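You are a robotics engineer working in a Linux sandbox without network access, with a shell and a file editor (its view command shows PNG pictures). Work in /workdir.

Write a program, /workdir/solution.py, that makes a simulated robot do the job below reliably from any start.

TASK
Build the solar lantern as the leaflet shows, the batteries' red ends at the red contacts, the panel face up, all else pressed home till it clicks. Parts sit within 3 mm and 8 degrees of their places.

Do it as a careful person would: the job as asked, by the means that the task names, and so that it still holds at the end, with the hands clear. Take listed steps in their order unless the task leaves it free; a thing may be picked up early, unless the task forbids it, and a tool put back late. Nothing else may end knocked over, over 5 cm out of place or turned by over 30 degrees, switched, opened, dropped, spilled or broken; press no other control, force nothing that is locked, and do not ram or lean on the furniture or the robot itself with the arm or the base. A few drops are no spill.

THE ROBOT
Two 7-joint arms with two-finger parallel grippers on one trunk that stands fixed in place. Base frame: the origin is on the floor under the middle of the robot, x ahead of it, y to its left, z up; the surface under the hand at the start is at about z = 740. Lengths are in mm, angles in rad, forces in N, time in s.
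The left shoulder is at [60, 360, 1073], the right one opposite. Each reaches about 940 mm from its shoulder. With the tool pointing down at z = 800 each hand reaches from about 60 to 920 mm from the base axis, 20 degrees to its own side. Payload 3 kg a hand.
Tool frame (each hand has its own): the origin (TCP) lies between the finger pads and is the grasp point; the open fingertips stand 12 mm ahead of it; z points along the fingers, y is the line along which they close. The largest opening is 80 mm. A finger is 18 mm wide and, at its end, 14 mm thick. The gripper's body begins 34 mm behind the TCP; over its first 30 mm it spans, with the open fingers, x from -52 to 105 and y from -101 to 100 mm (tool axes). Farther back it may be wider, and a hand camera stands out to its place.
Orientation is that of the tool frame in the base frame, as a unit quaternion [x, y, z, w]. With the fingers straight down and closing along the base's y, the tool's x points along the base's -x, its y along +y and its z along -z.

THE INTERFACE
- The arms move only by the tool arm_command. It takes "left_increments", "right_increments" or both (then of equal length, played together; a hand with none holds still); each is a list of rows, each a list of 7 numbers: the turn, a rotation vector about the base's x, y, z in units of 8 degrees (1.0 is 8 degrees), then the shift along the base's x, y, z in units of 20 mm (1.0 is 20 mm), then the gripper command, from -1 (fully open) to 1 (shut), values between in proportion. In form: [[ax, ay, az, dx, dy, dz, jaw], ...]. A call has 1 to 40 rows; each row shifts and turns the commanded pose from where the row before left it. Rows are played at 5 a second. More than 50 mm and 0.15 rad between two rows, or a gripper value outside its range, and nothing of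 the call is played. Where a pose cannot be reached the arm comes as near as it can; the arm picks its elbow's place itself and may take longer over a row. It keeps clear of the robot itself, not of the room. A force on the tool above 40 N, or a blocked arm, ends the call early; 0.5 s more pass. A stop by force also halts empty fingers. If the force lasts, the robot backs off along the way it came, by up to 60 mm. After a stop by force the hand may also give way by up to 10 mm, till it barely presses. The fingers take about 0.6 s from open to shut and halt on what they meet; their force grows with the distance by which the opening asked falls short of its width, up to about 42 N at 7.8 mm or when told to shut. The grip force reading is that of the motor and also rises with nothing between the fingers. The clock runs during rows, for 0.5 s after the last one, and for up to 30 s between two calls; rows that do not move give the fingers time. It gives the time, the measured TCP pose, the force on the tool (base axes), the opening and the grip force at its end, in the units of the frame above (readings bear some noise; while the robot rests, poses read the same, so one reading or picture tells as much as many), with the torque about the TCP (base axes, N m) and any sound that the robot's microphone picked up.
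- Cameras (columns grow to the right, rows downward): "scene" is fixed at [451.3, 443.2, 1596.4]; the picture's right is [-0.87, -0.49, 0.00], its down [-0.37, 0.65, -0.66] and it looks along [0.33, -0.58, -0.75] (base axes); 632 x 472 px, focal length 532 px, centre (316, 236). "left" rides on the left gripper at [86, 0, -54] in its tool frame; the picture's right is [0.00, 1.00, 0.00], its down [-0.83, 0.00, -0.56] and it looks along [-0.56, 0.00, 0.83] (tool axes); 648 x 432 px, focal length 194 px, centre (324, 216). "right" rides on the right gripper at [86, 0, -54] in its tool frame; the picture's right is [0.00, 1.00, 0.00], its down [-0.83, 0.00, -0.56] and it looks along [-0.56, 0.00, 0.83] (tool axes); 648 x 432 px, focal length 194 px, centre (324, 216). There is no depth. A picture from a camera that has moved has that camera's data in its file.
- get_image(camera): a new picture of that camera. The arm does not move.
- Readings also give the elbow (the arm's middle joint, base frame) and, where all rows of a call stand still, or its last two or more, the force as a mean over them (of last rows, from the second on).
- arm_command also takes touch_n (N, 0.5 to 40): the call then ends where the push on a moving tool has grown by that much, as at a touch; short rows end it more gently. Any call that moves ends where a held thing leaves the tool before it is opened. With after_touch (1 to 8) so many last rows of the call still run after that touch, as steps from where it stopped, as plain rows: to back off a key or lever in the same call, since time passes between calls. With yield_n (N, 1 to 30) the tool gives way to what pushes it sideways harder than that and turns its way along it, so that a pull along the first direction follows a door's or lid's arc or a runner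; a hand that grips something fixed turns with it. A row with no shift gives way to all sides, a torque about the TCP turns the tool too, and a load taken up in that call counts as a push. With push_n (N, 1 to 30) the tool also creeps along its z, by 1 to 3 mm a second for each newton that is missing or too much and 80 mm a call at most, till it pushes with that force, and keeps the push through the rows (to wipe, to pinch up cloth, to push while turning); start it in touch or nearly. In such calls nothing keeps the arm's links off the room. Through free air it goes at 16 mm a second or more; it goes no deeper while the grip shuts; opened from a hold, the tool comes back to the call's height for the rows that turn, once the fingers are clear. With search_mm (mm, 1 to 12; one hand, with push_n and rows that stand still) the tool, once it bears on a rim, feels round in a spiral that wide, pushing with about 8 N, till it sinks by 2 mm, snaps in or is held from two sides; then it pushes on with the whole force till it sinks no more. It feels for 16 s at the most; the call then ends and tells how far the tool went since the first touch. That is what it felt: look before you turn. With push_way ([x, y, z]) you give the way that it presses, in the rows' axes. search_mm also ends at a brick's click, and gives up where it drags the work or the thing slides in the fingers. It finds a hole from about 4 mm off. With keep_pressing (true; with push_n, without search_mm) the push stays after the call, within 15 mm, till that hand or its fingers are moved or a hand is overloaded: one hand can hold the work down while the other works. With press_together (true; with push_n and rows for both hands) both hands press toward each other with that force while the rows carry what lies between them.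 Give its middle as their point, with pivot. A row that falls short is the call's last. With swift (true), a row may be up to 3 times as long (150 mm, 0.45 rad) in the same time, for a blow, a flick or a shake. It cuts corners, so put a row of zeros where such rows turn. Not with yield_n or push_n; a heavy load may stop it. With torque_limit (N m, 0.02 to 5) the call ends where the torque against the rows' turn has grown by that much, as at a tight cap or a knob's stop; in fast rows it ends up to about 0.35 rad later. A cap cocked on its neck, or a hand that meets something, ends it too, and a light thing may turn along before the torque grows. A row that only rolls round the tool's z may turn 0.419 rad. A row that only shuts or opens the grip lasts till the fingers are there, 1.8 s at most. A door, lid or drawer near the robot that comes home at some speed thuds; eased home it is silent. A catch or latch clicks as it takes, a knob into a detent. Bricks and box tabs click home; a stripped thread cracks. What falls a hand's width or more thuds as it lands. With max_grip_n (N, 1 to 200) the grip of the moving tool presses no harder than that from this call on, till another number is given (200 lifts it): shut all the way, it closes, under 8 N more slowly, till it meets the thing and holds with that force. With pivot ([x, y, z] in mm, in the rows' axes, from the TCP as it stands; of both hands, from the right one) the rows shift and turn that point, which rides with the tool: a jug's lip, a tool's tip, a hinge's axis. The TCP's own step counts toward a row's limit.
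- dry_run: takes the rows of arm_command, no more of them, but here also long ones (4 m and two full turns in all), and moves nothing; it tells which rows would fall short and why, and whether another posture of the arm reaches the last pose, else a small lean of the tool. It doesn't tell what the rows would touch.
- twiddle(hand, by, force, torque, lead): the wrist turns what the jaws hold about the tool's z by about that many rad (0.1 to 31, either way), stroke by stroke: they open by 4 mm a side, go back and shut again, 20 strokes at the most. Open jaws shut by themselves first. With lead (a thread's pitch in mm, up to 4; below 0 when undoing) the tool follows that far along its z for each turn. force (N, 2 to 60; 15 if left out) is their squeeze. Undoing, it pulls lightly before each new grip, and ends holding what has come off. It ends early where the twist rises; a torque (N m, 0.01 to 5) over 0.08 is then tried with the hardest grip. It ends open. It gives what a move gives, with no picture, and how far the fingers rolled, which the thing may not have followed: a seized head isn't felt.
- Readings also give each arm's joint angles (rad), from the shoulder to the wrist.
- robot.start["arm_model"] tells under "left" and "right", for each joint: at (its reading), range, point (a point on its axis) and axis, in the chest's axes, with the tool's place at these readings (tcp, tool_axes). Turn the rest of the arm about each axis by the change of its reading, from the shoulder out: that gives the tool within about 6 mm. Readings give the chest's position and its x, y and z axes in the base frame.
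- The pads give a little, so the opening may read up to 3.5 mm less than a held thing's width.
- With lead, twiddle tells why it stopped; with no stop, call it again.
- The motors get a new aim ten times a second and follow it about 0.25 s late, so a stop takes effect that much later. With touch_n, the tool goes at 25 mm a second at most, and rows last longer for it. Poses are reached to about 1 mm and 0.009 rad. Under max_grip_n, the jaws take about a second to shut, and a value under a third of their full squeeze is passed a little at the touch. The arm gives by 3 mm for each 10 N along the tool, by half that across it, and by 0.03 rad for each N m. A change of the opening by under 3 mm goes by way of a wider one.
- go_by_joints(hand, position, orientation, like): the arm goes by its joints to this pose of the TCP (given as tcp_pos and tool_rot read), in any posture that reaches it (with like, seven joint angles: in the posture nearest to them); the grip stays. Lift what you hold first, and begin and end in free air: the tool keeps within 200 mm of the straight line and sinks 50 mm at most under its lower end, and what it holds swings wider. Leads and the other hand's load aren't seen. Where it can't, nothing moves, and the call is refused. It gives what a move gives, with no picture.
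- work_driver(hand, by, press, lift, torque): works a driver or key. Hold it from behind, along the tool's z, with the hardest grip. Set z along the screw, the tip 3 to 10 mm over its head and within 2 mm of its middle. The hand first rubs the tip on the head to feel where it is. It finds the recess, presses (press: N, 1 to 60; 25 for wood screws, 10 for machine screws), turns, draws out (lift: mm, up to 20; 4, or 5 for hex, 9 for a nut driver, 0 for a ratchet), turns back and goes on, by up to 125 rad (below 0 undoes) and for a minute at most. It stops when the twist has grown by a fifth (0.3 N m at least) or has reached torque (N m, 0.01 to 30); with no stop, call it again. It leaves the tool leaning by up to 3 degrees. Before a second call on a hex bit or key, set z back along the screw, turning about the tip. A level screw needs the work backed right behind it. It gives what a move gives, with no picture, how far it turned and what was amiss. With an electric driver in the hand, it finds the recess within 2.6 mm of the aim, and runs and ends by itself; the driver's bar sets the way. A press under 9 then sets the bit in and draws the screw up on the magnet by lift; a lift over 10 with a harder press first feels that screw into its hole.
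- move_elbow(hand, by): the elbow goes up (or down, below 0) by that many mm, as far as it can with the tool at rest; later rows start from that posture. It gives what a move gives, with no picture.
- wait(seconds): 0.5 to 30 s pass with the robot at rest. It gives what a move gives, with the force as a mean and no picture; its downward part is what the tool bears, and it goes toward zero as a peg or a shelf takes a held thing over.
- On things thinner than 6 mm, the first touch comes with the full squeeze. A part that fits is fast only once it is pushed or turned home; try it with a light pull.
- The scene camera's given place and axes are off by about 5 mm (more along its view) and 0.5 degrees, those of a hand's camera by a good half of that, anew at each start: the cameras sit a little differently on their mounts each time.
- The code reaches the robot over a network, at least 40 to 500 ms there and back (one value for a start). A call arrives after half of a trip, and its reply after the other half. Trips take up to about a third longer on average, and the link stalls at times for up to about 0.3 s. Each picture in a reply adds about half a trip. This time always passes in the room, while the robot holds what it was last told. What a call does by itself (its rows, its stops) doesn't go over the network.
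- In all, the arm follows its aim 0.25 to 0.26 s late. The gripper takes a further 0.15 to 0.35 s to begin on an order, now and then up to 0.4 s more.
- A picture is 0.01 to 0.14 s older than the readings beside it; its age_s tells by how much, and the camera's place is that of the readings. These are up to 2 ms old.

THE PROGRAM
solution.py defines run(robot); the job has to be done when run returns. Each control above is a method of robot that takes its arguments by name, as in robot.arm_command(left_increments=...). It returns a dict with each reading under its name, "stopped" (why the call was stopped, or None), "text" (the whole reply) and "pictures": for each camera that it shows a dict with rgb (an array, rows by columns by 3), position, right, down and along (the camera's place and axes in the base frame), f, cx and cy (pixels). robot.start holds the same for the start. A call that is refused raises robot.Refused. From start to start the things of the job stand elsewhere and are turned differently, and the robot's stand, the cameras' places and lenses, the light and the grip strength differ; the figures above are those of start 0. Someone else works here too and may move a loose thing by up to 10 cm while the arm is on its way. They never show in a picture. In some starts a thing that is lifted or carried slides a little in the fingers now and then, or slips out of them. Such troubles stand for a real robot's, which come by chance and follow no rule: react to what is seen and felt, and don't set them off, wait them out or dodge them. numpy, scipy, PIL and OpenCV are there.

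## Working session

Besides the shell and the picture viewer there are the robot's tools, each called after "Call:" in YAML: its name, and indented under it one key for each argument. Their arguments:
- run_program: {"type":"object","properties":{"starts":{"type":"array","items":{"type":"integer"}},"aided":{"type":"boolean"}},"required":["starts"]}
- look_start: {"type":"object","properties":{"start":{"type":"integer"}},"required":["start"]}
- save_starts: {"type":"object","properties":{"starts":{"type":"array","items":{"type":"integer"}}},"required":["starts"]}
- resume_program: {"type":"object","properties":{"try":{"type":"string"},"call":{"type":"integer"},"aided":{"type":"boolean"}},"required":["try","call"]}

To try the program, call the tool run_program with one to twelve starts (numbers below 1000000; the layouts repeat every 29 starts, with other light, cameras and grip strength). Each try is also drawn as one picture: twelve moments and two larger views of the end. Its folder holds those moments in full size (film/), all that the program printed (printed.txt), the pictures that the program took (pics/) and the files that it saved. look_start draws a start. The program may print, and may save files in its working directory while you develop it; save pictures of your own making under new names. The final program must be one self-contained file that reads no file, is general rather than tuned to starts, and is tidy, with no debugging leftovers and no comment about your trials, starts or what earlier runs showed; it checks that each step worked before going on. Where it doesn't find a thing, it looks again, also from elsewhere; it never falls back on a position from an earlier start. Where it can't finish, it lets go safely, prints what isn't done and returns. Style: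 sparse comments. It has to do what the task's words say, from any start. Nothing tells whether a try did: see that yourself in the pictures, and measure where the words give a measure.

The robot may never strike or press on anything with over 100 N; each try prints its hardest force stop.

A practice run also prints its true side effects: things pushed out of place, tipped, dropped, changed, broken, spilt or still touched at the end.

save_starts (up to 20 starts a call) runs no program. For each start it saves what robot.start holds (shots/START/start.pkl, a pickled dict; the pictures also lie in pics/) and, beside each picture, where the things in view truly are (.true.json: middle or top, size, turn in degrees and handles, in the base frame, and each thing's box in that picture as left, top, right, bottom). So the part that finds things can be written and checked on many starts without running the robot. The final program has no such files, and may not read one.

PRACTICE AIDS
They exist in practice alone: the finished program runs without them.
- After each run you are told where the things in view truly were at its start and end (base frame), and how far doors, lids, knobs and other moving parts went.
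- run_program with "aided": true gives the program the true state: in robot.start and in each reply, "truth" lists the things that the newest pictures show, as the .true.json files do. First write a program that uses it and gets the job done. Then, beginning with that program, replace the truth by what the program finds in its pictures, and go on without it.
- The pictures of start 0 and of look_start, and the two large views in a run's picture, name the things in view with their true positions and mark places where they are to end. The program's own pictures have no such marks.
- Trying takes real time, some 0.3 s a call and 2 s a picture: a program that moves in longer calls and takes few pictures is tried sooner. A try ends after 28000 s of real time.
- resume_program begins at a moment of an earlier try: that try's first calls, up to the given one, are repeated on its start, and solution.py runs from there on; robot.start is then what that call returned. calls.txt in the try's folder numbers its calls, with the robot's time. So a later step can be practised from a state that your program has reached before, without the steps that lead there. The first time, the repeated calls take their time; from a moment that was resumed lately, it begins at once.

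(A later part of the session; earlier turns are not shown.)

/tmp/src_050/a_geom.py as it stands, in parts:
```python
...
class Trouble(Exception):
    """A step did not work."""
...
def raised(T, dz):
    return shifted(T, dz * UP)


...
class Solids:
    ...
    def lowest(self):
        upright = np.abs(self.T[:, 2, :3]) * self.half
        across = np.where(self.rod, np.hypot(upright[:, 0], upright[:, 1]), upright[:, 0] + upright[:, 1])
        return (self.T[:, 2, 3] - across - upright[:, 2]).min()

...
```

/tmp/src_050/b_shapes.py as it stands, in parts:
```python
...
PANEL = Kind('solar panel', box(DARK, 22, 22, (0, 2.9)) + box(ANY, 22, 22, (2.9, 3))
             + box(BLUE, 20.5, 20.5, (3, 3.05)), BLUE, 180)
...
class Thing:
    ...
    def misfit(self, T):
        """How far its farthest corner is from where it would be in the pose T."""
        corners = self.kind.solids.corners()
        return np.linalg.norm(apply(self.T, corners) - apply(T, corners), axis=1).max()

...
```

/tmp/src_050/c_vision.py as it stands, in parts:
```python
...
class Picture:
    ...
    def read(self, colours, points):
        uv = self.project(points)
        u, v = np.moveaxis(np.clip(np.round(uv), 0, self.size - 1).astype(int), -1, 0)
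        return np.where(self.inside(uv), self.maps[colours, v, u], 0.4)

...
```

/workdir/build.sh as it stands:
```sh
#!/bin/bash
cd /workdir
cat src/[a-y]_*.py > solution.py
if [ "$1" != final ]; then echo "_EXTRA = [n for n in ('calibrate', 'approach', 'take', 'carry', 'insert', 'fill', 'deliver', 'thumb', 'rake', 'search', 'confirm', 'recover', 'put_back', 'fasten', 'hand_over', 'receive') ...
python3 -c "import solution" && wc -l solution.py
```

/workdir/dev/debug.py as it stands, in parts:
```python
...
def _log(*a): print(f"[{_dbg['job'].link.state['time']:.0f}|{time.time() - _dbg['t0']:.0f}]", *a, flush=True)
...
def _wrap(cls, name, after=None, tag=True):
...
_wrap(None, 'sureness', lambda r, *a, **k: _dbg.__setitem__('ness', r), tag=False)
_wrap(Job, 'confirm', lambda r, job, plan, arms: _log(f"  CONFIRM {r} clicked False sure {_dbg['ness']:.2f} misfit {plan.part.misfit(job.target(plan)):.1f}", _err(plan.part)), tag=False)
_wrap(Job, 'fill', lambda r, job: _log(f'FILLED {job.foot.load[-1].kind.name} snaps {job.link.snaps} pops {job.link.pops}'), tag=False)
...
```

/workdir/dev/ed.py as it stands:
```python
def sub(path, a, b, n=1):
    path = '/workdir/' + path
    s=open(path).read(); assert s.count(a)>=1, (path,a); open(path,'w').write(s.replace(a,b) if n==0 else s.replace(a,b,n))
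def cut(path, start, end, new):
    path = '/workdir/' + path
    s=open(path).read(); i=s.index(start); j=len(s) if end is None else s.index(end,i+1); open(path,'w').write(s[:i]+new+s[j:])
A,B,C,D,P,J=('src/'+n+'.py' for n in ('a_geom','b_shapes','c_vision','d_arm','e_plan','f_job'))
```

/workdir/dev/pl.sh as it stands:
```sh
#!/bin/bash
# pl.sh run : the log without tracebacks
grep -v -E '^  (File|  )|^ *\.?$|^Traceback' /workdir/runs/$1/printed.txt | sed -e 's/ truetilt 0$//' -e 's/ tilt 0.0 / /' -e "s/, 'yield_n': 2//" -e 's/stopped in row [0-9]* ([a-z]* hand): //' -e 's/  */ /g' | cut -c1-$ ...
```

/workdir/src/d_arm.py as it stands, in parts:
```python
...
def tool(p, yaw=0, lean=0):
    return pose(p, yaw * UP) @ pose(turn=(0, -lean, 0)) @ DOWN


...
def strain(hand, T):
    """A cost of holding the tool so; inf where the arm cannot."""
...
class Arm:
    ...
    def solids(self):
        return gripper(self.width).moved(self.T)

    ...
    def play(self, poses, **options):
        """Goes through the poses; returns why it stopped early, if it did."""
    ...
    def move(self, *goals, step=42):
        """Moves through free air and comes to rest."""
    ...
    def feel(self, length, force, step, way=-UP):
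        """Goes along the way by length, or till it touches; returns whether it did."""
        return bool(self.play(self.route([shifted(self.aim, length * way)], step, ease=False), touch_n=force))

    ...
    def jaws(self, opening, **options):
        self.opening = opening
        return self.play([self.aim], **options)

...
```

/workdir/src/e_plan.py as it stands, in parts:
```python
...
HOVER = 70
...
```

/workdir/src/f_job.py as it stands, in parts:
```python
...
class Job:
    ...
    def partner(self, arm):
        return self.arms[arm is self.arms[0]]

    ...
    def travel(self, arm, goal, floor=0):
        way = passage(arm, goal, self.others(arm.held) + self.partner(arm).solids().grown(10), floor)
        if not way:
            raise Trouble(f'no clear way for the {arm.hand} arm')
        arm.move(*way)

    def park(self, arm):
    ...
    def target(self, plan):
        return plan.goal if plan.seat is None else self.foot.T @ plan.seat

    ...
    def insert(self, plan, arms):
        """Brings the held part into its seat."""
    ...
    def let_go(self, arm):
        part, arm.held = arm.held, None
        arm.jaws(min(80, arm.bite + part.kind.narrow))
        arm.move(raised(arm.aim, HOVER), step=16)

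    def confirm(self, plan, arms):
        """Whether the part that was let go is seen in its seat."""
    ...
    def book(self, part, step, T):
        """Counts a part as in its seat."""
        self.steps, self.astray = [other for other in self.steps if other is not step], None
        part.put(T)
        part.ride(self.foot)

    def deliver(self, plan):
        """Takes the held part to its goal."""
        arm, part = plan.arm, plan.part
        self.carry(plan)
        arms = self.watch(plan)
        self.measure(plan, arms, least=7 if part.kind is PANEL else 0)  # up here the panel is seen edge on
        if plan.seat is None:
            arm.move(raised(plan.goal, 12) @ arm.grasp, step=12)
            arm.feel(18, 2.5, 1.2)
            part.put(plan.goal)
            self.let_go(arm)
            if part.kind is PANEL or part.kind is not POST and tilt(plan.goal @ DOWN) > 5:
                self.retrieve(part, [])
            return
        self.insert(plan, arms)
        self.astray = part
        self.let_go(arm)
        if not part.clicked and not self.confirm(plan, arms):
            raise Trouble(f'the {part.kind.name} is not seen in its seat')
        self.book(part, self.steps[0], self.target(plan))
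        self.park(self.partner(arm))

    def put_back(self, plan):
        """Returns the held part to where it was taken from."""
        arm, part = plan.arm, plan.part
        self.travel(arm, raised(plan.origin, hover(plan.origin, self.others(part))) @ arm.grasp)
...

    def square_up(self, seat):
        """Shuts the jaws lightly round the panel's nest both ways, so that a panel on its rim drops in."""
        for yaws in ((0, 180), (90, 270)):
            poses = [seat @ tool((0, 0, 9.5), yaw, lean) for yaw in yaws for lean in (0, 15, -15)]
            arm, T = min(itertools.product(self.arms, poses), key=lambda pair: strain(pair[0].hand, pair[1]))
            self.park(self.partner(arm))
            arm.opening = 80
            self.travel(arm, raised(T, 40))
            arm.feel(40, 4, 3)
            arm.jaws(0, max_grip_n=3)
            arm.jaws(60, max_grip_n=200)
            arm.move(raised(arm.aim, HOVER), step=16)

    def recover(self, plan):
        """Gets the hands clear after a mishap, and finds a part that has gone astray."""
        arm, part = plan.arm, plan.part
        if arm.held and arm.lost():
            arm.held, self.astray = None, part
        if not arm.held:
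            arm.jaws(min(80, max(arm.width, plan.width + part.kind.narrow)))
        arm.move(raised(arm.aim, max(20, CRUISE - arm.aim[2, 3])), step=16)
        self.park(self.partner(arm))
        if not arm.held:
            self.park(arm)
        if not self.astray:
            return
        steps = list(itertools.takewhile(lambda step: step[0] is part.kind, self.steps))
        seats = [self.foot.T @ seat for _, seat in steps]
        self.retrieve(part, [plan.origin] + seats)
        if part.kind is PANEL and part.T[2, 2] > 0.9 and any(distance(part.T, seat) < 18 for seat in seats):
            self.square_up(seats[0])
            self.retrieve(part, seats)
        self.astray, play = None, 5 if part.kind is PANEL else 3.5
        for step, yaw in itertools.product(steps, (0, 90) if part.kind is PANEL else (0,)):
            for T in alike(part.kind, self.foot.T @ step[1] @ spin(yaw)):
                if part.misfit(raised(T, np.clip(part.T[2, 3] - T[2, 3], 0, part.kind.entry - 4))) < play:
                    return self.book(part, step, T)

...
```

```bash
cd /workdir; cat src/c_vision.py
```

```text
# ---------------------------------------------------------------- seeing

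MOUNT = pose((86, 0, -54), (0, -34.25, 0)) @ spin(90)
LAST_ROW = 358
FLAT = (20, 20, 0.01, 0.01, 0.01, 20)
STILL = np.zeros((1, 3))


def ramp(v, lo, hi):
    return np.clip((v - lo) / (hi - lo), 0, 1)


class Camera:
    """What is learnt of a hand's camera: the error of its mount and the table's tint in it."""

    def __init__(self):
        self.fix, self.offset, self.count, self.tint = np.eye(4), np.zeros(3), 0, None


class Picture:
    def __init__(self, camera, shot, tcp, robot):
        self.camera, self.robot, self.f = camera, robot, shot['f']
        self.centre = np.array([shot['cx'], shot['cy']]) - 0.5
        self.given = pose(shot['position'])
        axes = np.stack([shot['right'], shot['down'], shot['along']], 1)
        self.given[:3, :3] = Rotation.from_matrix(axes).as_matrix()
        camera.count += 1
        camera.offset += (tcp - (self.given @ inv(MOUNT))[:3, 3] - camera.offset) / camera.count
        self.image = cv2.GaussianBlur(shot['rgb'][:LAST_ROW, :, :3].astype(np.float32), (0, 0), 0.6)
        self.size = np.array(self.image.shape[1::-1])
        self.maps = self.colour_maps()

    @property
    def T(self):
        T = self.given @ self.camera.fix
        T[:3, 3] += self.camera.offset
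        return T

    @property
    def eye(self):
        return self.T[:3, 3]

    def project(self, points):
        q = apply(inv(self.T), points)
        return q[..., :2] / np.maximum(q[..., 2:], 1) * self.f + self.centre

    def rays(self, uv):
        return np.c_[(uv - self.centre) / self.f, np.ones(len(uv))] @ self.T[:3, :3].T

    def inside(self, uv, margin=0):
        return ((uv >= margin) & (uv <= self.size - 1 - margin)).all(-1)

    def colour_maps(self):
        """How far each pixel is of each colour, judged against the table's own colour."""
        log = np.log(self.image + 4)
        tone = np.stack([log[..., 0] - log[..., 1], log[..., 2] - log[..., 1]], -1)
        light = log.mean(2)
        x, y = np.mgrid[545:900:6, -520:320:6].reshape(2, -1)
        uv = self.project(np.c_[x, y, 0 * x + TABLE])
        u, v = np.round(uv[self.inside(uv)]).astype(int).T
        if self.camera.tint is None:
            self.camera.tint = np.median(tone[v, u], 0)
        tint, level = self.camera.tint, np.median(light)
        for _ in range(3):
            wood = np.linalg.norm(tone[v, u] - tint, axis=1) < 0.04
            if wood.sum() > 50:
                tint, level = np.median(tone[v, u][wood], 0), np.median(light[v, u][wood])
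        a, b = np.moveaxis(tone - tint, 2, 0)
        maps = np.zeros((ANY + 1,) + a.shape, np.float32)
        maps[GREEN] = ramp(-a, 0.13, 0.28) * ramp(-b, -0.14, -0.04)
        maps[GOLD] = ramp(-b, 0.1, 0.3) * ramp(a, -0.2, -0.05) * ramp(-b - a, -0.1, 0.05)
        maps[RED] = ramp(a, 0.15, 0.4) * (1 - maps[GOLD])
        maps[BLUE] = ramp(b, 0.2, 0.3) * ramp(-a, 0.06, 0.12)
        plain = 1 - maps.max(0)
        maps[DARK] = plain * ramp(level - light, 0.45, 0.8)
        maps[PALE] = plain * ramp(b, 0.035, 0.075) * ramp(light - level, -1.1, -0.7)
        maps[WOOD] = np.clip(1 - maps.sum(0), 0, 1)
        return maps

    def read(self, colours, points):
        uv = self.project(points)
        u, v = np.moveaxis(np.clip(np.round(uv), 0, self.size - 1).astype(int), -1, 0)
        return np.where(self.inside(uv), self.maps[colours, v, u], 0.4)

    def hidden(self, points, others):
        return (self.robot.grown(2) + others.grown(0.7)).cast(self.eye, points)[0] < 0.99


def likeness(solids, key, pictures, others, shifts=STILL, count=800):
    """How well the colours agree with the solids at each shift, and how much of them is in view."""
    agree, area = np.zeros((ANY + 1, len(shifts))), np.zeros(ANY + 1)
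    share = 0
    for pic in pictures:
        eye = pic.eye
        uv = pic.project(solids.grown(5).corners())
        lo, hi = np.maximum(uv.min(0), -250), np.minimum(uv.max(0), pic.size + 250)
        if (hi < np.maximum(lo + 2, 0)).any() or (lo > pic.size).any():
            continue
        step = max(1.0, np.sqrt((hi - lo).prod() / count))
        uv = np.mgrid[lo[0]:hi[0]:step, lo[1]:hi[1]:step].reshape(2, -1).T
        rays = pic.rays(uv)
        outer = solids.grown(5).cast(eye, eye + rays)[0]
        uv, rays, outer = (a[np.isfinite(outer)] for a in (uv, rays, outer))
        depth, colour = solids.cast(eye, eye + rays)
        colour[(colour == BLUE) & (unit(rays)[:, 2] > -0.35)] = ANY  # glass mirrors the room at a low angle
        skin = np.isfinite(depth)
        points = eye + rays * np.where(skin, depth, outer)[:, None]
        seen = pic.inside(uv) & ~pic.hidden(points, others)
        halo = seen & np.isinf(solids.grown(1).cast(eye, points)[0]) & ~np.isin(others.cast(eye, points)[1], (key, ANY))
        share = max(share, (seen & skin).sum() / max(skin.sum(), 1))
        use = seen & skin & (colour != ANY) | halo
        values = pic.read(np.where(skin, colour, key)[use], points[use] + shifts[:, None])
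        for c in np.unique(colour[use]):
            agree[c] += values[:, colour[use] == c].sum(1) * step ** 2
            area[c] += (colour[use] == c).sum() * step ** 2
    if not area[1:].any():
        return np.zeros(len(shifts)), 0
    mean = agree / np.maximum(area, 1e-9)[:, None]
    weight = np.sqrt(area[1:])
    return weight @ mean[1:] / weight.sum() * (1 - 0.8 * mean[WOOD]), share


def outline(solids, eye, step):
    """Points and directions along the solids' edges, and along the rods' sides as the eye sees them."""
    points, ways = [], []
    for T, half, is_rod in zip(solids.T, solids.half, solids.rod):
        if is_rod:
            a = np.linspace(0, 2 * np.pi, int(np.clip(2 * np.pi * half[0] / step, 8, 24)), endpoint=False)
            for end in (1, -1) if half[2] > 0.5 else (1,):
                points.append(apply(T, np.c_[np.cos(a), np.sin(a), 0 * a + end] * half))
                ways.append(np.c_[-np.sin(a), np.cos(a), 0 * a] @ T[:3, :3].T)
            o = (eye - T[:3, 3]) @ T[:3, :3]
            a = np.arctan2(o[1], o[0]) + np.array([1, -1]) * np.arccos(min(1, half[0] / (np.hypot(*o[:2]) + 1e-9)))
            lines = [(2, np.c_[np.cos(a), np.sin(a), 0 * a])]
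        else:
            lines = [(k, np.insert(SIGNS, k, 0, axis=1)) for k in range(3)]
        for k, starts in lines:
            along = np.linspace(-1, 1, int(min(2 * half[k] / step + 0.65, 30)) + 2)[1:-1]
            q = (starts[:, None] + along[:, None] * np.eye(3)[k]).reshape(-1, 3)
            points.append(apply(T, q * half))
            ways.append(np.tile(T[:3, k], (len(q), 1)))
    return np.concatenate(points), np.concatenate(ways)


def clear_edges(solids, pic, others):
    """The edge points that the picture should show plainly, their normals in it, and on which side the open air is."""
    eye = pic.eye
    points, ways = outline(solids, eye, 3.5 * np.linalg.norm(solids.T[0, :3, 3] - eye) / pic.f)
    uv = pic.project(points)
    keep = pic.inside(uv, 5) & (solids.grown(-0.04).cast(eye, points)[0] > 0.9995) & ~pic.hidden(points, others)
    points, ways, uv = points[keep], ways[keep], uv[keep]
    normals = unit(pic.project(points + 0.1 * ways) - uv)[:, ::-1] * (1, -1)
    depth = apply(inv(pic.T), points)[:, 2:]
    (t1, c1), (t2, c2), (_, w1), (_, w2) = (
        solids.cast(eye, eye + pic.rays(uv + s * normals) * depth) for s in (0.8, -0.8, 3.5, -3.5))
    crease = (np.abs(1 / t1 + 1 / t2 - 2) > 0.4 / pic.f) & (w1 == c1) & (w2 == c2) & (c1 != WOOD)
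    keep = (c1 != c2) | crease
    return points[keep], uv[keep], normals[keep], (1.0 * np.isinf(t1) - np.isinf(t2))[keep]


def find_edges(pic, uv, normals, radius):
    """The offset along each normal to a strong edge near by, and that edge's strength."""
    s = np.arange(-radius - 1, radius + 1.01, 0.25)
    profile = 0
    for side in (-0.7, 0, 0.7):
        q = uv[:, None] + s[:, None] * normals[:, None] + side * (normals[:, None, ::-1] * (1, -1))
        profile = profile + cv2.remap(pic.image, q.astype(np.float32), None, cv2.INTER_CUBIC) / 3
    slope, s = np.linalg.norm(profile[:, 4:] - profile[:, :-4], axis=2), s[2:-2]
    peak = np.zeros(slope.shape, bool)
    peak[:, 1:-1] = (slope[:, 1:-1] >= slope[:, 2:]) & (slope[:, 1:-1] > slope[:, :-2])
    i = np.clip((slope * peak * np.exp(-0.5 * (s / radius) ** 2)).argmax(1), 1, len(s) - 2)
    k = np.arange(len(uv))
    a, b, c = slope[k, i - 1], slope[k, i], slope[k, i + 1]
    return s[i] + 0.25 * np.clip(0.5 * (a - c) / (a - 2 * b + c - 1e-9), -1, 1), b * peak[k, i]


def fit(things, pictures, others, spread=FLAT, frame=None, camera=None, radii=(4, 2.5, 1.5, 1.5), leeway=1e-3):
    """Moves the things (and corrects the camera, if given) till their edges match the pictures.

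    spread tells how far a thing may shift and turn along the frame's axes and about its origin.
    With leeway it may seem a little fatter or nearer in each picture, so that depth comes from crossing views.
    """
    n = 6 * len(things)
    prior = 1 / np.r_[np.tile(spread, len(things)), (3, 3, 3, 0.6, 0.6, 0.6) if camera else np.full(6, 1e-3),
                      leeway * np.tile((0.5, 0.03), len(pictures))] ** 2
    gone = np.zeros(len(prior))
    if camera:
        gone[n:n + 6] = np.r_[camera.fix[:3, 3], turn_between(np.eye(4), camera.fix)]
    axes = np.eye(3) if frame is None else frame[:3, :3]
    for radius in radii:
        pivots = [t.middle() if frame is None else frame[:3, 3] for t in things]
        rows, offsets = [np.zeros((0, len(prior)))], [np.zeros(0)]
        for (k, thing), (j, pic) in itertools.product(enumerate(things), enumerate(pictures)):
            screens = join(t.solids() for t in things if t is not thing) + others
            points, uv, normals, air = clear_edges(thing.solids(), pic, screens)
            if not len(points):
                continue
            offset, strength = find_edges(pic, uv, normals, radius)
            q = apply(inv(pic.T), points)
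            g = np.c_[normals, -(normals * q[:, :2]).sum(1) / q[:, 2]] * pic.f / q[:, 2:]
            way = g @ pic.T[:3, :3].T
            J = np.zeros((len(q), len(prior)))
            J[:, 6 * k:6 * k + 6] = np.c_[way @ axes, np.radians(np.cross(points - pivots[k], way) @ axes)]
            J[:, n:n + 6] = -np.c_[g, np.radians(np.cross(q, g))]
            J[:, n + 6 + 2 * j:n + 8 + 2 * j] = np.c_[air, way @ (thing.middle() - pic.eye)]
            rows.append(J[strength > 6])
            offsets.append(offset[strength > 6])
        J, offset, step = np.vstack(rows), np.concatenate(offsets), np.zeros(len(prior))
        for scale in (radius, radius / 2, radius / 3, radius / 4, radius / 4):
            weighted = J.T / (1 + ((offset - J @ step) / scale) ** 2)
            step = np.linalg.solve(weighted @ J + np.diag(prior), weighted @ offset - prior * gone)
        gone[:n + 6] += step[:n + 6]
        for thing, pivot, x in zip(things, pivots, step[:n].reshape(-1, 6)):
            thing.put(shifted(turned(thing.T, axes @ x[3:], pivot), axes @ x[:3]))
        if camera:
            camera.fix = camera.fix @ pose(step[n:n + 3], step[n + 3:n + 6])


def edges_met(solids, pictures, others):
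    """The share of the edges that the pictures show where they should be."""
    met = []
    for pic in pictures:
        _, uv, normals, _ = clear_edges(solids, pic, others)
        if len(uv):
            offset, strength = find_edges(pic, uv, normals, 1.5)
            met += list((np.abs(offset) < 0.8) & (strength > 6))
    return sum(met) / max(len(met), 12)


def square(reach, step):
    g = np.arange(-round(reach / step), round(reach / step) + 1) * step
    return np.array([(x, y, 0.0) for x in g for y in g])


def cube(reach, step):
    return np.concatenate([square(reach, step) + dz * UP for dz in np.unique(square(reach, step))])


def best_near(thing, guesses, pictures, others, shifts, rays=800):
    """The likeness and pose of the best match among the guesses and their shifts."""
    best = (0, guesses[0])
    for guess in guesses:
        score, share = likeness(thing.solids(guess), thing.kind.key, pictures, others, shifts, rays)
        score = score * min(1, share / 0.5) - 1e-4 * np.linalg.norm(shifts, axis=1)
        if score.max() > best[0]:
            best = (score.max(), shifted(guess, shifts[score.argmax()]))
    return best


def settle(thing, pictures, others, reach=8, spread=FLAT):
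    """Fits a thing that is about where it is thought to be; returns how sure the match is."""
    yaws = (0, -4, 4, -8, 8) if thing.kind.period or thing.T[2, 2] < 0.5 else (0,)
    guesses = [turned(thing.T, yaw * UP, thing.middle()) for yaw in yaws]
    thing.put(best_near(thing, guesses, pictures, others, square(reach, reach / 5))[1])
    fit([thing], pictures, others, spread)
    score, share = likeness(thing.solids(), thing.kind.key, pictures, others)
    return score[0] * min(1, share / 0.3) * min(1, 0.4 + edges_met(thing.solids(), pictures, others))


def sureness(thing, pictures, others):
    """How well a thing's colours and edges agree with the pictures; each that shows enough of it counts alike."""
    solids = thing.solids()
    scores, shares = zip(*(likeness(solids, thing.kind.key, [pic], others) for pic in pictures))
    scores = [(score[0] + edges_met(solids, [pic], others)) / 2 for score, pic in zip(scores, pictures)]
    return np.average(scores, weights=np.minimum(shares, 0.3) + 1e-6)


def in_fingers(part, holder, width, pictures, others):
    """Fits a held part, which may have slid or swung between the pads; returns how sure the match is."""
    axes, before, rough = holder[:3, :3], part.T, []
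    pads = box(DARK, 9, width / 2, (-6, 12)).moved(holder)
    coarse, fine = (square(*size)[:, (0, 2, 1)] @ axes.T for size in ((14, 14), (7, 1.75)))
    for swing, slide in itertools.product(np.arange(-30, 31, 3 if part.kind is POST else 7.5), coarse):
        T = shifted(turned(before, swing * axes[:, 1], holder[:3, 3]), slide)
        solids = part.solids(T)
        score = sum(likeness(solids, part.kind.key, [pic], others, fine, 250)[0] for pic in pictures)
        T = shifted(T, fine[score.argmax()])
        rough.append((score.max() * (part.solids(T).gap(pads) < 1), T))
    # The panel's many parallel lines are easily taken for each other, so a far match needs more proof.
    toll, slides = (0.015, (-5, -2.5, 2.5, 5)) if part.kind is PANEL else (0, ())
    guesses = [T for _, T in sorted(rough, key=lambda r: -r[0])[:5]] + [shifted(before, d * axes[:, 0]) for d in slides]
    found = []
    for T in [before] + guesses:
        part.put(T)
        for _ in range(1 if T is before else 2):
            fit([part], pictures, others, (1.5, 0.7, 1.5, 0.4, 2, 0.4), holder, leeway=1)
        if T is before or part.solids().gap(pads) < 0:
            sure = sureness(part, pictures, others) + 0.04 * (T is before and not toll)
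            found.append((sure - toll * part.misfit(before), sure, part.T))
    _, sure, T = max(found, key=lambda f: f[0])
    part.put(T)
    return sure


def on_table(points):
    return (np.abs(points[..., :2] - (790, -100)) < (270, 520)).all(-1)


def seeds(colour, height, pictures, others, cell=50):
    """Places where unexplained pixels of a colour lie, each with the picture that shows most of them."""
    found = {}
    for pic in pictures:
        v, u = np.nonzero(pic.maps[colour, ::2, ::2] > 0.5)
        rays = pic.rays(2.0 * np.c_[u, v])
        rays = rays[rays[:, 2] < -0.25]
        points = pic.eye + rays * ((height - pic.eye[2]) / rays[:, 2:])
        points = points[on_table(points)]
        t, behind = others.grown(4).cast(pic.eye, points)
        clear = np.isinf(pic.robot.grown(3).cast(pic.eye, points)[0])
        points = points[(t > 0.95) & ~np.isin(behind, (colour, ANY)) & clear]
        cells, counts = np.unique(np.round(points[:, :2] / cell).astype(int), axis=0, return_counts=True)
        for c, count in zip(map(tuple, cells), counts):
            if count >= 3 and count > found.get(c, (0,))[0]:
                found[c] = (count, pic)
    return [(np.array(c) * cell, pic) for c, (_, pic) in found.items()]


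def hunt(thing, lies, pictures, others, reach=np.inf):
    """Looks near its old place for a thing that lies in one of the given ways; returns how sure the find is."""
    rough, old = [], thing.middle()
    for T in lies:
        period = thing.kind.period if T[2, 2] > 0.5 else 360
        solids = thing.solids(T)
        spot = solids.T[solids.colour == thing.kind.hint, :3, 3].mean(0)
        for place, pic in seeds(thing.kind.hint, spot[2], pictures, others):
            if np.linalg.norm(place - old[:2]) > reach + 90:
                continue
            guesses = [pose(np.r_[place, spot[2]], yaw * UP) @ shifted(T, -spot) for yaw in range(0, period or 1, 15)]
            rough.append(best_near(thing, guesses, [pic], NOTHING, square(35, 7), 300) + (pic,))
    best, tried = (0, thing.T), []
    for score, T, pic in sorted(rough, key=lambda r: -r[0]):
        if len(tried) == 6 or score < 0.2:
            break
        if any(np.abs(T - other)[:3].max() < 0.1 for other in tried) or thing.solids(T).gap(others) < -12:
            continue
        tried.append(T)
        thing.put(T)
        settle(thing, [pic], others)
        sure = settle(thing, pictures, others, reach=4)
        fits = thing.solids(raised(thing.T, 1.5)).gap(others) > -4
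        if sure > best[0] and fits and np.linalg.norm(thing.middle() - old) < reach:
            best = (sure, thing.T)
    thing.put(best[1])
    return best[0]


def strays(kind, pictures, others):
    """Places where the pictures agree on a part's colours, unexplained by known things; the likeliest first."""
    points = np.mgrid[520:1040:5, -600:420:5, TABLE + 2:TABLE + 160:5].reshape(3, -1).T
    votes, colours = np.zeros(len(points)), np.setdiff1d((kind.solids + kind.back).colour, ANY)
    for pic in pictures:
        uv = np.mgrid[0:pic.size[0]:2, 0:pic.size[1]:2].reshape(2, -1).T
        rays, known = pic.rays(uv), others.grown(1) + pic.robot.grown(3)
        depth, colour = map(np.concatenate, zip(*(known.cast(pic.eye, pic.eye + r) for r in np.array_split(rays, 60))))
        table = (rays[:, 2] < 0) & on_table(pic.eye + rays * (TABLE - pic.eye[2]) / (rays[:, 2:] + 1e-9))
        vote = np.full(len(uv), -0.7)
        for c in colours:
            shown = cv2.dilate(pic.maps[c], np.ones((3, 3)))[uv[:, 1], uv[:, 0]] > 0.5
            expected = np.isin(colour, (c, ANY)) | ~table & np.isinf(depth)
            expected = cv2.dilate(expected.reshape((pic.size + 1) // 2).astype(np.uint8), np.ones((3, 3))).ravel()
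            vote[shown] = np.maximum(vote, (1 - expected) * (1 if c == kind.hint else 0.7))[shown]
        q, away = pic.project(points), apply(inv(pic.T), points)[:, 2]
        seen = np.nonzero(pic.inside(q, 1) & (away > 20))[0]
        pixel = (np.round(q[seen] / 2) @ ((pic.size[1] + 1) // 2, 1)).astype(int)
        votes[seen] += vote[pixel] * (away[seen] < depth[pixel] + 3)
    points, votes, places = points[votes > 1.2], votes[votes > 1.2] ** 3, []
    size = np.linalg.norm(np.ptp(kind.solids.corners(), axis=0)) / 2
    while len(points) and len(places) < 3:
        tops = points[np.argsort(-votes)[:2000:max(1, min(len(points), 2000) // 100)]]
        near = np.linalg.norm(tops[:, None] - points, axis=2) < size
        near = near[(near @ votes).argmax()]
        places.append(np.average(points[near], axis=0, weights=votes[near]))
        far = np.linalg.norm(points - places[-1], axis=1) > size + 10
        points, votes = points[far & ~near], votes[far & ~near]
    return places


def attitudes(kind):
    """Turns all round, about 15 degrees apart, without those that look alike."""
    rolls = range(0, 90, 15) if kind.period in (90, 180) else [0]
    for lean in range(0, 91 if kind is POST else 181, 15):
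        for yaw in np.linspace(0, 360, max(1, round(24 * np.sin(np.radians(lean)))), endpoint=False):
            T = spin(yaw) @ pose(turn=(0, lean, 0))
            yield from [T @ inv(ON_SIDE)] if kind is BATTERY else (T @ spin(roll) for roll in rolls)


def tumbled(part, place, guesses, pictures, others):
    """Finds how a part lies about a place, in any attitude or as guessed; returns how sure the find is."""
    def room(T):
        gap = min(part.solids(T).gap(others, 10), part.solids(T).lowest() - TABLE)
        nested = T[2, 2] > 0.9 and any(distance(T, guess) < 20 for guess in guesses)
        return max(gap, 0) if nested else gap

    middle = inv(pose(apply(inv(part.T), part.middle())))
    turns = [np.zeros(3), *np.eye(3), *-np.eye(3)]
    poses = [pose(place) @ T @ middle for T in attitudes(part.kind)]
    ranked = [best_near(part, [T], pictures, others, cube(18, 6), 120) for T in poses]
    for count, size in ((40, 9), (20, 6), (12, 4), (8, 2)):
        ranked.sort(key=lambda r: 0.4 * ramp(-room(r[1]), size / 2, size / 2 + 12) - r[0])
        ranked = [best_near(part, [turned(T, size * turn, (T @ inv(middle))[:3, 3]) for turn in turns],
                            pictures, others, cube(size, size / 2), 300) for _, T in ranked[:count]]
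    if part.kind is PANEL:
        face_down = [pose((*place[:2], TABLE + 3), (180, 0, 0)) @ spin(yaw) for yaw in range(0, 90, 10)]
        ranked.append(best_near(part, face_down, pictures, others, square(20, 4)))
    best = (0, part.T)
    for T in guesses + [T for _, T in ranked]:
        part.put(T)
        for _ in range(2):
            fit([part], pictures, others, (3, 3, 3, 4, 4, 4), leeway=0.5)
        flat = turned(part.T, np.degrees(np.cross(UP, part.T[:3, 2])), part.middle())
        if part.T[2, 2] < -0.995 and abs(part.solids(flat).lowest() - TABLE) < 2.5:
            part.put(raised(flat, TABLE - part.solids(flat).lowest()))
            fit([part], pictures, others)
        sure = sureness(part, pictures, others) - 0.3 * ramp(room(part.T), 2, 8) - 0.6 * ramp(-room(part.T), 2, 8)
        if part.kind is PANEL and part.T[2, 2] < 0 and part.solids().lowest() > TABLE + 12:
            sure -= 0.5  # its back looks just like the lantern's green
        if sure > best[0]:
            best = (sure, part.T)
    part.put(best[1])
    return best[0]


def read_lines(panel, pictures):
    """Turns the panel's pose by a quarter if the bright lines on its face run the other way."""
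    grid, contrast = square(17, 0.5) + 3 * UP, np.zeros(2)
    for pic in pictures:
        face = cv2.remap(pic.image.mean(2), pic.project(apply(panel.T, grid)).astype(np.float32).reshape(69, 69, 2),
                         None, cv2.INTER_LINEAR)
        contrast += [np.median(np.abs(np.diff(np.median(face, axis)))) for axis in (0, 1)]
    if contrast[0] > contrast[1]:
        panel.put(panel.T @ spin(90))


def taper(end, pictures):
    """Over what length a post's colour fades out at one end, as seen from the side: longer at its pointed top."""
    along, across = np.mgrid[-5:14:0.5, -7:7.1:0.5][..., None]
    lengths, weights = [3.0], [1e-9]
    for pic in pictures:
        ray = end[:3, 3] - pic.eye
        side = np.cross(end[:3, 2], unit(ray))
        uv = pic.project(end[:3, 3] + along * end[:3, 2] + across * unit(side))
        if pic.inside(uv).all():
            _, green, blue = cv2.split(cv2.remap(pic.image, uv.astype(np.float32), None, cv2.INTER_CUBIC))
            yellow = (green - blue) / (green + 4)
            width = np.maximum(yellow - np.median(yellow[:3]), 0).sum(1)
            width /= width[-8:].mean() + 1e-9
            lengths.append((ramp(width, 0.1, 0.3) * ramp(-width, -0.9, -0.7)).sum() / 2)
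            weights.append((side @ side) ** 3 / (ray @ ray) * (width[-8:].min() > 0.5))
    return np.average(lengths, weights=weights)


def read_point(post, guesses, pictures):
    """Turns the post's pose end for end if its point is at the other end."""
    axis = post.T[:3, 2]
    known = [G[:3, 2] @ axis for G in guesses
             if abs(G[:3, 2] @ axis) > 0.9 and np.linalg.norm(apply(G, 59 * UP) - post.middle()) < 30]
    if known[0] < 0 if known else taper(post.T, pictures) > taper(post.T @ OTHER_END, pictures):
        post.put(post.T @ OTHER_END)


def find_leaflet(pictures):
    """The leaflet stands at the back and faces the robot; its lower border shows against the table."""
    def wood(T, inset, shifts):
        border = ([(x, 0, inset) for x in range(-195, 196, 26)]
                  + [(side * (210 - inset), 0, z) for side in (1, -1) for z in range(20, 100, 10)])
        return sum(pic.read(WOOD, apply(T @ EASEL, border) + shifts[:, None]).sum(1) for pic in pictures)

    best = pose((950, -80, TABLE), (0, 0, -90))
    for reach, step, turn in ((240, 16, 30), (20, 4, 5), (5, 1, 1)):
        shifts, inset = square(reach, step), max(step, 3)
        guesses = [best @ spin(yaw) for yaw in np.linspace(-turn, turn, 13)]
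        scores = np.array([wood(T, -inset, shifts) - wood(T, inset, shifts) for T in guesses])
        i, j = np.unravel_index(scores.argmax(), scores.shape)
        best = shifted(guesses[i], shifts[j])
    return Thing(LEAFLET, best)
```

```bash
cd /workdir; grep -h "CONFIRM" runs/0[34]*/printed.txt | grep "solar panel" | sed -e 's/.*CONFIRM //' -e 's/clicked False //' -e 's/solar panel at \[[^]]*\]//' | sort -k5 -n | awk '{print}' | cut -c1-130 | tail -30; grep -h "CONFIRM" runs/0[34]*/printed.txt | grep -c "solar panel"
```

```text
True sure 0.52 misfit 2.4  yaw -59.4 tilt 3.0
True sure 0.69 misfit 2.4  yaw -102.0 tilt 2.2
True sure 0.49 misfit 2.5  yaw -95.4 tilt 1.4
True sure 0.57 misfit 2.5  yaw -100.7 tilt 2.6
True sure 0.57 misfit 2.5  yaw -106.9 tilt 2.4
True sure 0.58 misfit 2.5  yaw -85.9 tilt 0.8
True sure 0.61 misfit 2.5  yaw -94.9 tilt 2.3
True sure 0.47 misfit 2.6  yaw -75.4 tilt 3.4
True sure 0.61 misfit 2.6  yaw -109.6 tilt 3.4
True sure 0.47 misfit 2.7  yaw -100.5 tilt 3.2
True sure 0.60 misfit 2.7  yaw -111.2 tilt 2.5 ERR [ 1.2 -0.5  0.5] yaw -0.2 truetilt 0
True sure 0.43 misfit 2.8  yaw -96.6 tilt 2.2
True sure 0.47 misfit 2.8  yaw -101.8 tilt 3.0
True sure 0.55 misfit 2.8  yaw -84.2 tilt 2.7 ERR [1.2 1.  1. ] yaw -1.2 truetilt 0
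True sure 0.39 misfit 3.0  yaw -91.1 tilt 3.1
True sure 0.46 misfit 3.0  yaw 85.9 tilt 4.0 ERR [-1.1  1.4  0.5] yaw -0.1 truetilt 0
True sure 0.49 misfit 3.0  yaw -71.9 tilt 3.3
True sure 0.47 misfit 3.1  yaw -78.5 tilt 2.3
True sure 0.43 misfit 3.2  yaw -96.8 tilt 3.4
True sure 0.55 misfit 3.2  yaw -86.8 tilt 2.1 ERR [-1.9 -0.2  1.2] yaw -1.8 truetilt 0
True sure 0.59 misfit 3.2  yaw 82.6 tilt 2.9 ERR [-0.9 -0.3  1.2] yaw -0.4 truetilt 0
True sure 0.59 misfit 3.2  yaw 94.4 tilt 4.9 ERR [-0.1 -1.2  0.5] yaw -1.6 truetilt 0
True sure 0.57 misfit 3.3  yaw -93.2 tilt 1.4
True sure 0.49 misfit 3.5  yaw 106.0 tilt 3.7 ERR [-0.4  1.4  1.2] yaw -1.0 truetilt 0
True sure 0.56 misfit 3.5  yaw -88.6 tilt 5.9
True sure 0.58 misfit 3.6  yaw -106.5 tilt 4.0
True sure 0.59 misfit 3.6  yaw -95.2 tilt 2.7 ERR [-1.2 -1.6 -1. ] yaw -0.2 truetilt 0
True sure 0.65 misfit 3.7  yaw -90.8 tilt 1.8
True sure 0.38 misfit 3.8  yaw -73.4 tilt 5.2
True sure 0.53 misfit 3.8  yaw -62.3 tilt 3.8 ERR [ 1.5 -0.8  1.4] yaw -1.3 truetilt 0
67
```

```bash
cd /workdir; cat > /tmp/e1.py <<'E'
exec(open('dev/ed.py').read())
sub(J, """        self.insert(plan, arms)
        self.astray = part
        self.let_go(arm)
        if not part.clicked and not self.confirm(plan, arms):
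            raise Trouble(f'the {part.kind.name} is not seen in its seat')
        self.book(part, self.steps[0], self.target(plan))
        self.park(self.partner(arm))
""", """        self.insert(plan, arms)
        self.astray, tips = part, arm.solids().lowest() - self.target(plan)[2, 3]
        self.let_go(arm)
        if not part.clicked and not self.confirm(plan, arms):
            raise Trouble(f'the {part.kind.name} is not seen in its seat')
        doubtful = part.kind is PANEL and (tips > 0.7 or part.misfit(self.target(plan)) > 3)
        self.book(part, self.steps[0], self.target(plan))
        self.park(self.partner(arm))
        if doubtful:
            self.square_up(part.T)
""")
E
python3 /tmp/e1.py
cat >> dev/debug.py <<'E'
_wrap(Job, 'nest', lambda r, job, arm, seat: _log(f'  NESTED {r} tips {arm.solids().lowest() - seat[2, 3]:.2f}'), tag=False)
_wrap(Job, 'square_up', lambda r, job, seat: _log('  SQUARED'))
E
(cat dev/x_sq.py; echo "_OFF, _ERR = [(5,5,8)], (-1.2,0.8,0)") > /tmp/x.py; ./build.sh /tmp/x.py
```

```text
2047 solution.py
```

Call:
resume_program:
  try: "050_start82"
  call: 330
  aided: true

```text
start 82: the program ran to its end; ended at 607 s after 24 calls; force stops 0; side effects: none; picture: runs/053_start82/film.png
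truly, at the start (base frame, mm): lantern foot middle [736.0, -105.0, 756.0], turned -73.0 degrees; lantern solar panel middle [621.0, 34.0, 756.0], turned -76.0 degrees; red-ended battery middle [596.0, 135.0, 753.0], turned 14.0 degrees; red-ended battery middle [607.0, 91.0, 753.0], turned 14.0 degrees; lamp unit middle [823.0, 39.0, 774.0], turned -108.0 degrees; opal shade middle [800.0, 151.0, 776.0], turned -86.0 degrees; corner post middle [811.0, -256.0, 804.0], turned -96.0 degrees; corner post middle [808.0, -295.0, 804.0], turned -96.0 degrees; corner post middle [804.0, -335.0, 804.0], turned -96.0 degrees; corner post middle [800.0, -375.0, 804.0], turned -96.0 degrees; lantern roof middle [630.0, -273.0, 754.0], turned -55.0 degrees; panel frame middle [699.0, -429.0, 748.0], turned -61.0 degrees; parts rest middle [611.0, 77.0, 747.0], turned -76.0 degrees
truly, at the end (base frame, mm): lantern foot middle [737.0, -104.0, 756.0], turned -74.0 degrees; lantern solar panel middle [737.0, -108.0, 874.0], turned -83.0 degrees; lamp unit middle [737.0, -104.0, 790.0], turned -164.0 degrees; opal shade middle [737.0, -104.0, 818.0], turned -74.0 degrees; corner post middle [685.0, -75.0, 803.0], turned -74.0 degrees; corner post middle [765.0, -52.0, 803.0], turned -89.0 degrees; corner post middle [708.0, -156.0, 803.0], turned -73.0 degrees; corner post middle [789.0, -132.0, 803.0], turned -74.0 degrees; lantern roof middle [737.0, -104.0, 861.0], turned -74.0 degrees; panel frame middle [699.0, -429.0, 748.0], turned -61.0 degrees; post holder middle [806.0, -315.0, 752.0], turned -96.0 degrees; parts rest middle [611.0, 77.0, 747.0], turned -76.0 degrees; leaflet middle [1012.0, -42.0, 873.0], turned -82.0 degrees
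                                                                                                                                                                                                                                                                                                                                                                                                                                                                                                                                                                                                                                                                                                                                                                                                                                                                                                                                                                                                                                                                                                                                                                                                                                                                                                                                                                                                                                                                                                                                                                                                                                                                                                                                                                                                                                                                                                                                                                                                                                                                                                                                                                                                                                                                                                                                                                                                                                                                                                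                                                                                                  .
```

```bash
cd /workdir; dev/pl.sh 053_start82 250
```

```text
[564|5] #3 r {'touch_n': 2} at [733.7, -111.3, 886.7] F [0.3, -0.4, 0.5] w 42.9 touch; 
[566|6] #4 r {'touch_n': 2} at [733.7, -111.3, 886.7] F [-0.1, -0.1, 1.0] w 42.9 touch; 
[567|7] #5 r {'touch_n': 2} at [733.7, -111.3, 886.7] F [0.3, -0.6, 0.7] w 42.9 touch; 
[568|7] NESTED False tips 4.40
[568|7] NEST 5 5 8 False 4.400000000000091
[572|11] BEFORE [(' foot', [737.0, -104.0, 756.0], -74.0, 0), ('panel', [733.0, -110.0, 876.0], -81.0, 0), (' roof', [737.0, -104.0, 861.0], -74.0, 0)]
[579|17] #12 r {'touch_n': 4} at [736.7, -103.5, 879.3] F [0.2, -0.4, -0.7] w 80.2 
[582|20] #13 r {'max_grip_n': 3} at [736.7, -103.6, 879.3] F [-0.2, -0.1, -0.4] w 46.0 
[586|20] #14 r {'max_grip_n': 200} at [736.6, -103.6, 879.2] F [-0.3, 0.2, -0.6] w 60.0 
[587|21] [(' foot', [737.0, -104.0, 756.0], -74.0, 0), ('panel', [737.0, -109.0, 874.0], -81.0, 6), (' roof', [737.0, -104.0, 861.0], -74.0, 0)]
[594|28] #18 r {'touch_n': 4} at [736.6, -103.3, 878.9] F [-0.9, -0.1, 0.0] w 79.8 
[597|33] #19 r {'max_grip_n': 3} at [736.7, -104.2, 879.1] F [0.2, -2.8, 0.4] w 48.9 pop, pop 
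a joint popped open; it will be pressed home again
[603|34] #20 r {'max_grip_n': 200} at [736.3, -103.0, 879.1] F [-0.4, 0.0, 0.1] w 60.1 
[604|35] [(' foot', [737.0, -104.0, 756.0], -74.0, 0), ('panel', [737.0, -108.0, 874.0], -83.0, 6), (' roof', [737.0, -104.0, 861.0], -74.0, 0)]
[607|37] SQUARED
[607|39] AFTER [(' foot', [737.0, -104.0, 756.0], -74.0, 0), ('panel', [737.0, -108.0, 874.0], -83.0, 6), (' roof', [737.0, -104.0, 861.0], -74.0, 0)] [(' foot', [737.0, -104.0, 756.0], -74.0, 0), ('panel', [737.0, -108.0, 874.0], -83.0, 6), (' roof'
[607|39] END pictures 0 calls 24
```

```bash
cd /workdir; cat > /tmp/e1.py <<'E'
exec(open('dev/ed.py').read())
sub(J, """        for yaws in ((0, 180), (90, 270)):
            poses""", """        widths = [np.inf, np.inf]
        for yaws in 3 * ((0, 180), (90, 270)):
            if max(widths[-2:]) < PANEL.width + 1.2:
                return
            poses""")
sub(J, """            arm.jaws(0, max_grip_n=3)
""", """            arm.jaws(0, max_grip_n=3)
            widths.append(arm.width)
""")
E
python3 /tmp/e1.py
(cat dev/x_sq.py; echo "_OFF, _ERR = [(5,5,8)], (-1.2,0.8,0)") > /tmp/x.py; ./build.sh /tmp/x.py
```

```text
2051 solution.py
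```

Call:
resume_program:
  try: "050_start82"
  call: 330
  aided: true

```text
start 82: the program ran to its end; ended at 674 s after 48 calls; force stops 0; side effects: none; picture: runs/054_start82/film.png
truly, at the start (base frame, mm): lantern foot middle [736.0, -105.0, 756.0], turned -73.0 degrees; lantern solar panel middle [621.0, 34.0, 756.0], turned -76.0 degrees; red-ended battery middle [596.0, 135.0, 753.0], turned 14.0 degrees; red-ended battery middle [607.0, 91.0, 753.0], turned 14.0 degrees; lamp unit middle [823.0, 39.0, 774.0], turned -108.0 degrees; opal shade middle [800.0, 151.0, 776.0], turned -86.0 degrees; corner post middle [811.0, -256.0, 804.0], turned -96.0 degrees; corner post middle [808.0, -295.0, 804.0], turned -96.0 degrees; corner post middle [804.0, -335.0, 804.0], turned -96.0 degrees; corner post middle [800.0, -375.0, 804.0], turned -96.0 degrees; lantern roof middle [630.0, -273.0, 754.0], turned -55.0 degrees; panel frame middle [699.0, -429.0, 748.0], turned -61.0 degrees; parts rest middle [611.0, 77.0, 747.0], turned -76.0 degrees
truly, at the end (base frame, mm): lantern foot middle [737.0, -103.0, 756.0], turned -74.0 degrees; lantern solar panel middle [736.0, -107.0, 874.0], turned -84.0 degrees; lamp unit middle [737.0, -103.0, 790.0], turned -164.0 degrees; opal shade middle [737.0, -103.0, 818.0], turned -74.0 degrees; corner post middle [685.0, -75.0, 803.0], turned -74.0 degrees; corner post middle [765.0, -51.0, 803.0], turned -88.0 degrees; corner post middle [708.0, -155.0, 803.0], turned -73.0 degrees; corner post middle [789.0, -132.0, 803.0], turned -74.0 degrees; lantern roof middle [737.0, -103.0, 861.0], turned -74.0 degrees; panel frame middle [699.0, -429.0, 748.0], turned -61.0 degrees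; post holder middle [806.0, -315.0, 752.0], turned -96.0 degrees; parts rest middle [611.0, 77.0, 747.0], turned -76.0 degrees; leaflet middle [1012.0, -42.0, 873.0], turned -82.0 degrees
                                                                                                                                                                                                                                                                                                                                                                                                                                                                                                                                                                                                                                                                                                                                                                                                                                                                                                                                                                                                                                                                                                                                                                                                                                                                                                                                                                                                                                                                                                                                                                                                                                                                                                                                                                                                                                                                                                                                                                                                                                                                                                                                                                                                                                                                                                   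                                                                                                                                                                                                                                                                                               .
```

```bash
cd /workdir; dev/pl.sh 054_start82 200 | grep -v "touch_n\|200}"; ls runs/054_start82 runs/054_start82/pics | head -30
```

```text
[568|7] NESTED False tips 4.40
[568|7] NEST 5 5 8 False 4.400000000000091
[572|12] BEFORE [(' foot', [737.0, -104.0, 756.0], -74.0, 0), ('panel', [733.0, -110.0, 876.0], -81.0, 0), (' roof', [737.0, -104.0, 861.0], -74.0, 0)]
[582|23] #13 r {'max_grip_n': 3} at [736.8, -103.3, 879.2] F [-0.2, -0.3, -0.5] w 47.2 
[589|25] [(' foot', [737.0, -104.0, 756.0], -74.0, 0), ('panel', [737.0, -108.0, 874.0], -84.0, 6), (' roof', [737.0, -104.0, 861.0], -74.0, 0)]
[599|40] #19 r {'max_grip_n': 3} at [736.8, -104.1, 879.6] F [0.8, -2.8, 0.8] w 48.9 pop 
a joint popped open; it will be pressed home again
[606|42] [(' foot', [737.0, -104.0, 756.0], -74.0, 0), ('panel', [737.0, -107.0, 874.0], -85.0, 6), (' roof', [737.0, -103.0, 861.0], -74.0, 0)]
[616|52] #25 r {'max_grip_n': 3} at [736.1, -103.0, 879.1] F [0.5, -0.9, 0.9] w 47.2 
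[622|54] [(' foot', [737.0, -104.0, 756.0], -74.0, 0), ('panel', [737.0, -107.0, 874.0], -84.0, 6), (' roof', [737.0, -103.0, 861.0], -74.0, 0)]
[632|69] #31 r {'max_grip_n': 3} at [736.6, -103.9, 879.3] F [0.4, -1.6, 0.1] w 48.8 
[639|72] [(' foot', [737.0, -103.0, 756.0], -74.0, 0), ('panel', [736.0, -107.0, 874.0], -84.0, 6), (' roof', [737.0, -103.0, 861.0], -74.0, 0)]
[649|83] #37 r {'max_grip_n': 3} at [736.1, -102.7, 879.2] F [-0.1, 0.0, -0.2] w 47.6 
[654|86] [(' foot', [737.0, -103.0, 756.0], -74.0, 0), ('panel', [737.0, -107.0, 874.0], -84.0, 6), (' roof', [737.0, -103.0, 861.0], -74.0, 0)]
[664|101] #43 r {'max_grip_n': 3} at [736.4, -104.4, 878.6] F [1.5, -2.7, 0.7] w 48.5 
[671|104] [(' foot', [737.0, -103.0, 756.0], -74.0, 0), ('panel', [736.0, -107.0, 874.0], -84.0, 6), (' roof', [737.0, -103.0, 861.0], -74.0, 0)]
[674|106] SQUARED
[674|108] AFTER [(' foot', [737.0, -103.0, 756.0], -74.0, 0), ('panel', [736.0, -107.0, 874.0], -84.0, 6), (' roof', [737.0, -103.0, 861.0], -74.0, 0)] [(' foot', [737.0, -103.0, 756.0], -74.0, 0), ('
[674|108] END pictures 0 calls 48
runs/054_start82:
aims.pkl
calls.txt
film
film.png
pics
printed.txt
shots.pkl
solution.py

runs/054_start82/pics:
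378_left.json
378_left.png
386_right.json
386_right.png
393_right.json
393_right.png
400_right.json
400_right.png
406_right.json
406_right.png
413_right.json
413_right.png
419_right.json
419_right.png
426_right.json
426_right.png
428_right.json
428_right.png
429_left.json
```

```bash
cd /workdir; cat > /tmp/e1.py <<'E'
exec(open('dev/ed.py').read())
cut(J, "    def square_up(self, seat):", "    def recover(self, plan):", '''    def square_up(self, seat):
        """Shuts the jaws lightly round the nest both ways, so that a panel on its rim drops in; returns if it has."""
        widths = []
        for yaws in ((0, 180), (90, 270)):
            poses = [seat @ tool((0, 0, 9.5), yaw, lean) for yaw in yaws for lean in (0, 15, -15)]
            arm, T = min(itertools.product(self.arms, poses), key=lambda pair: strain(pair[0].hand, pair[1]))
            self.park(self.partner(arm))
            arm.opening = 80
            self.travel(arm, raised(T, 40))
            arm.feel(40, 4, 3)
            arm.opening = 0
            arm.play([arm.aim] * 12, max_grip_n=3, yield_n=1)
            widths.append(arm.width)
            arm.jaws(60, max_grip_n=200)
            arm.move(raised(arm.aim, HOVER), step=16)
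        return max(widths) < PANEL.width + 2

''')
E
cat dev/ed.py; python3 /tmp/e1.py; grep -n -A3 "def recover" src/f_job.py | head; sed -i "s/_log('  SQUARED'))/_log('  SQUARED', r))/" dev/debug.py
(cat dev/x_sq.py; echo "_OFF, _ERR = [(-3,0,0)], (-1.5,1.2,0)") > /tmp/x.py; ./build.sh /tmp/x.py
```

```text
def sub(path, a, b, n=1):
    path = '/workdir/' + path
    s=open(path).read(); assert s.count(a)>=1, (path,a); open(path,'w').write(s.replace(a,b) if n==0 else s.replace(a,b,n))
def cut(path, start, end, new):
    path = '/workdir/' + path
    s=open(path).read(); i=s.index(start); j=len(s) if end is None else s.index(end,i+1); open(path,'w').write(s[:i]+new+s[j:])
A,B,C,D,P,J=('src/'+n+'.py' for n in ('a_geom','b_shapes','c_vision','d_arm','e_plan','f_job'))
608:    def recover(self, plan):
609-        """Gets the hands clear after a mishap, and finds a part that has gone astray."""
610-        arm, part = plan.arm, plan.part
611-        if arm.held and arm.lost():
2051 solution.py
```

Call:
resume_program:
  try: "050_start82"
  call: 330
  aided: true

```text
start 82: the program ran to its end; ended at 612 s after 24 calls; force stops 0; side effects: none; picture: runs/055_start82/film.png
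truly, at the start (base frame, mm): lantern foot middle [736.0, -105.0, 756.0], turned -73.0 degrees; lantern solar panel middle [621.0, 34.0, 756.0], turned -76.0 degrees; red-ended battery middle [596.0, 135.0, 753.0], turned 14.0 degrees; red-ended battery middle [607.0, 91.0, 753.0], turned 14.0 degrees; lamp unit middle [823.0, 39.0, 774.0], turned -108.0 degrees; opal shade middle [800.0, 151.0, 776.0], turned -86.0 degrees; corner post middle [811.0, -256.0, 804.0], turned -96.0 degrees; corner post middle [808.0, -295.0, 804.0], turned -96.0 degrees; corner post middle [804.0, -335.0, 804.0], turned -96.0 degrees; corner post middle [800.0, -375.0, 804.0], turned -96.0 degrees; lantern roof middle [630.0, -273.0, 754.0], turned -55.0 degrees; panel frame middle [699.0, -429.0, 748.0], turned -61.0 degrees; parts rest middle [611.0, 77.0, 747.0], turned -76.0 degrees
truly, at the end (base frame, mm): lantern foot middle [737.0, -104.0, 756.0], turned -74.0 degrees; lantern solar panel middle [736.0, -104.0, 872.0], turned -74.0 degrees; lamp unit middle [737.0, -104.0, 790.0], turned -165.0 degrees; opal shade middle [737.0, -104.0, 818.0], turned -74.0 degrees; corner post middle [685.0, -75.0, 803.0], turned -74.0 degrees; corner post middle [765.0, -52.0, 803.0], turned -89.0 degrees; corner post middle [708.0, -156.0, 803.0], turned -73.0 degrees; corner post middle [789.0, -133.0, 803.0], turned -74.0 degrees; lantern roof middle [737.0, -104.0, 861.0], turned -74.0 degrees; panel frame middle [699.0, -429.0, 748.0], turned -61.0 degrees; parts rest middle [611.0, 77.0, 747.0], turned -76.0 degrees; post holder middle [806.0, -315.0, 752.0], turned -96.0 degrees; leaflet middle [1012.0, -42.0, 873.0], turned -82.0 degrees
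                                                                                                                                                                                                                                                                                                                                                                                                                                                                                                                                                                                                                                                                                                                                                                                                                                                                                                                                                                                                                                                                                                                                                                                                                                                                                                                                                                                                                                                                                                                                                                                                                                                                                                                                                                                                                                                                                                                                                                                                                                                                                                                                                                                                                                                                                                                                                                                                                                                                                                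                                                                                                  .
```

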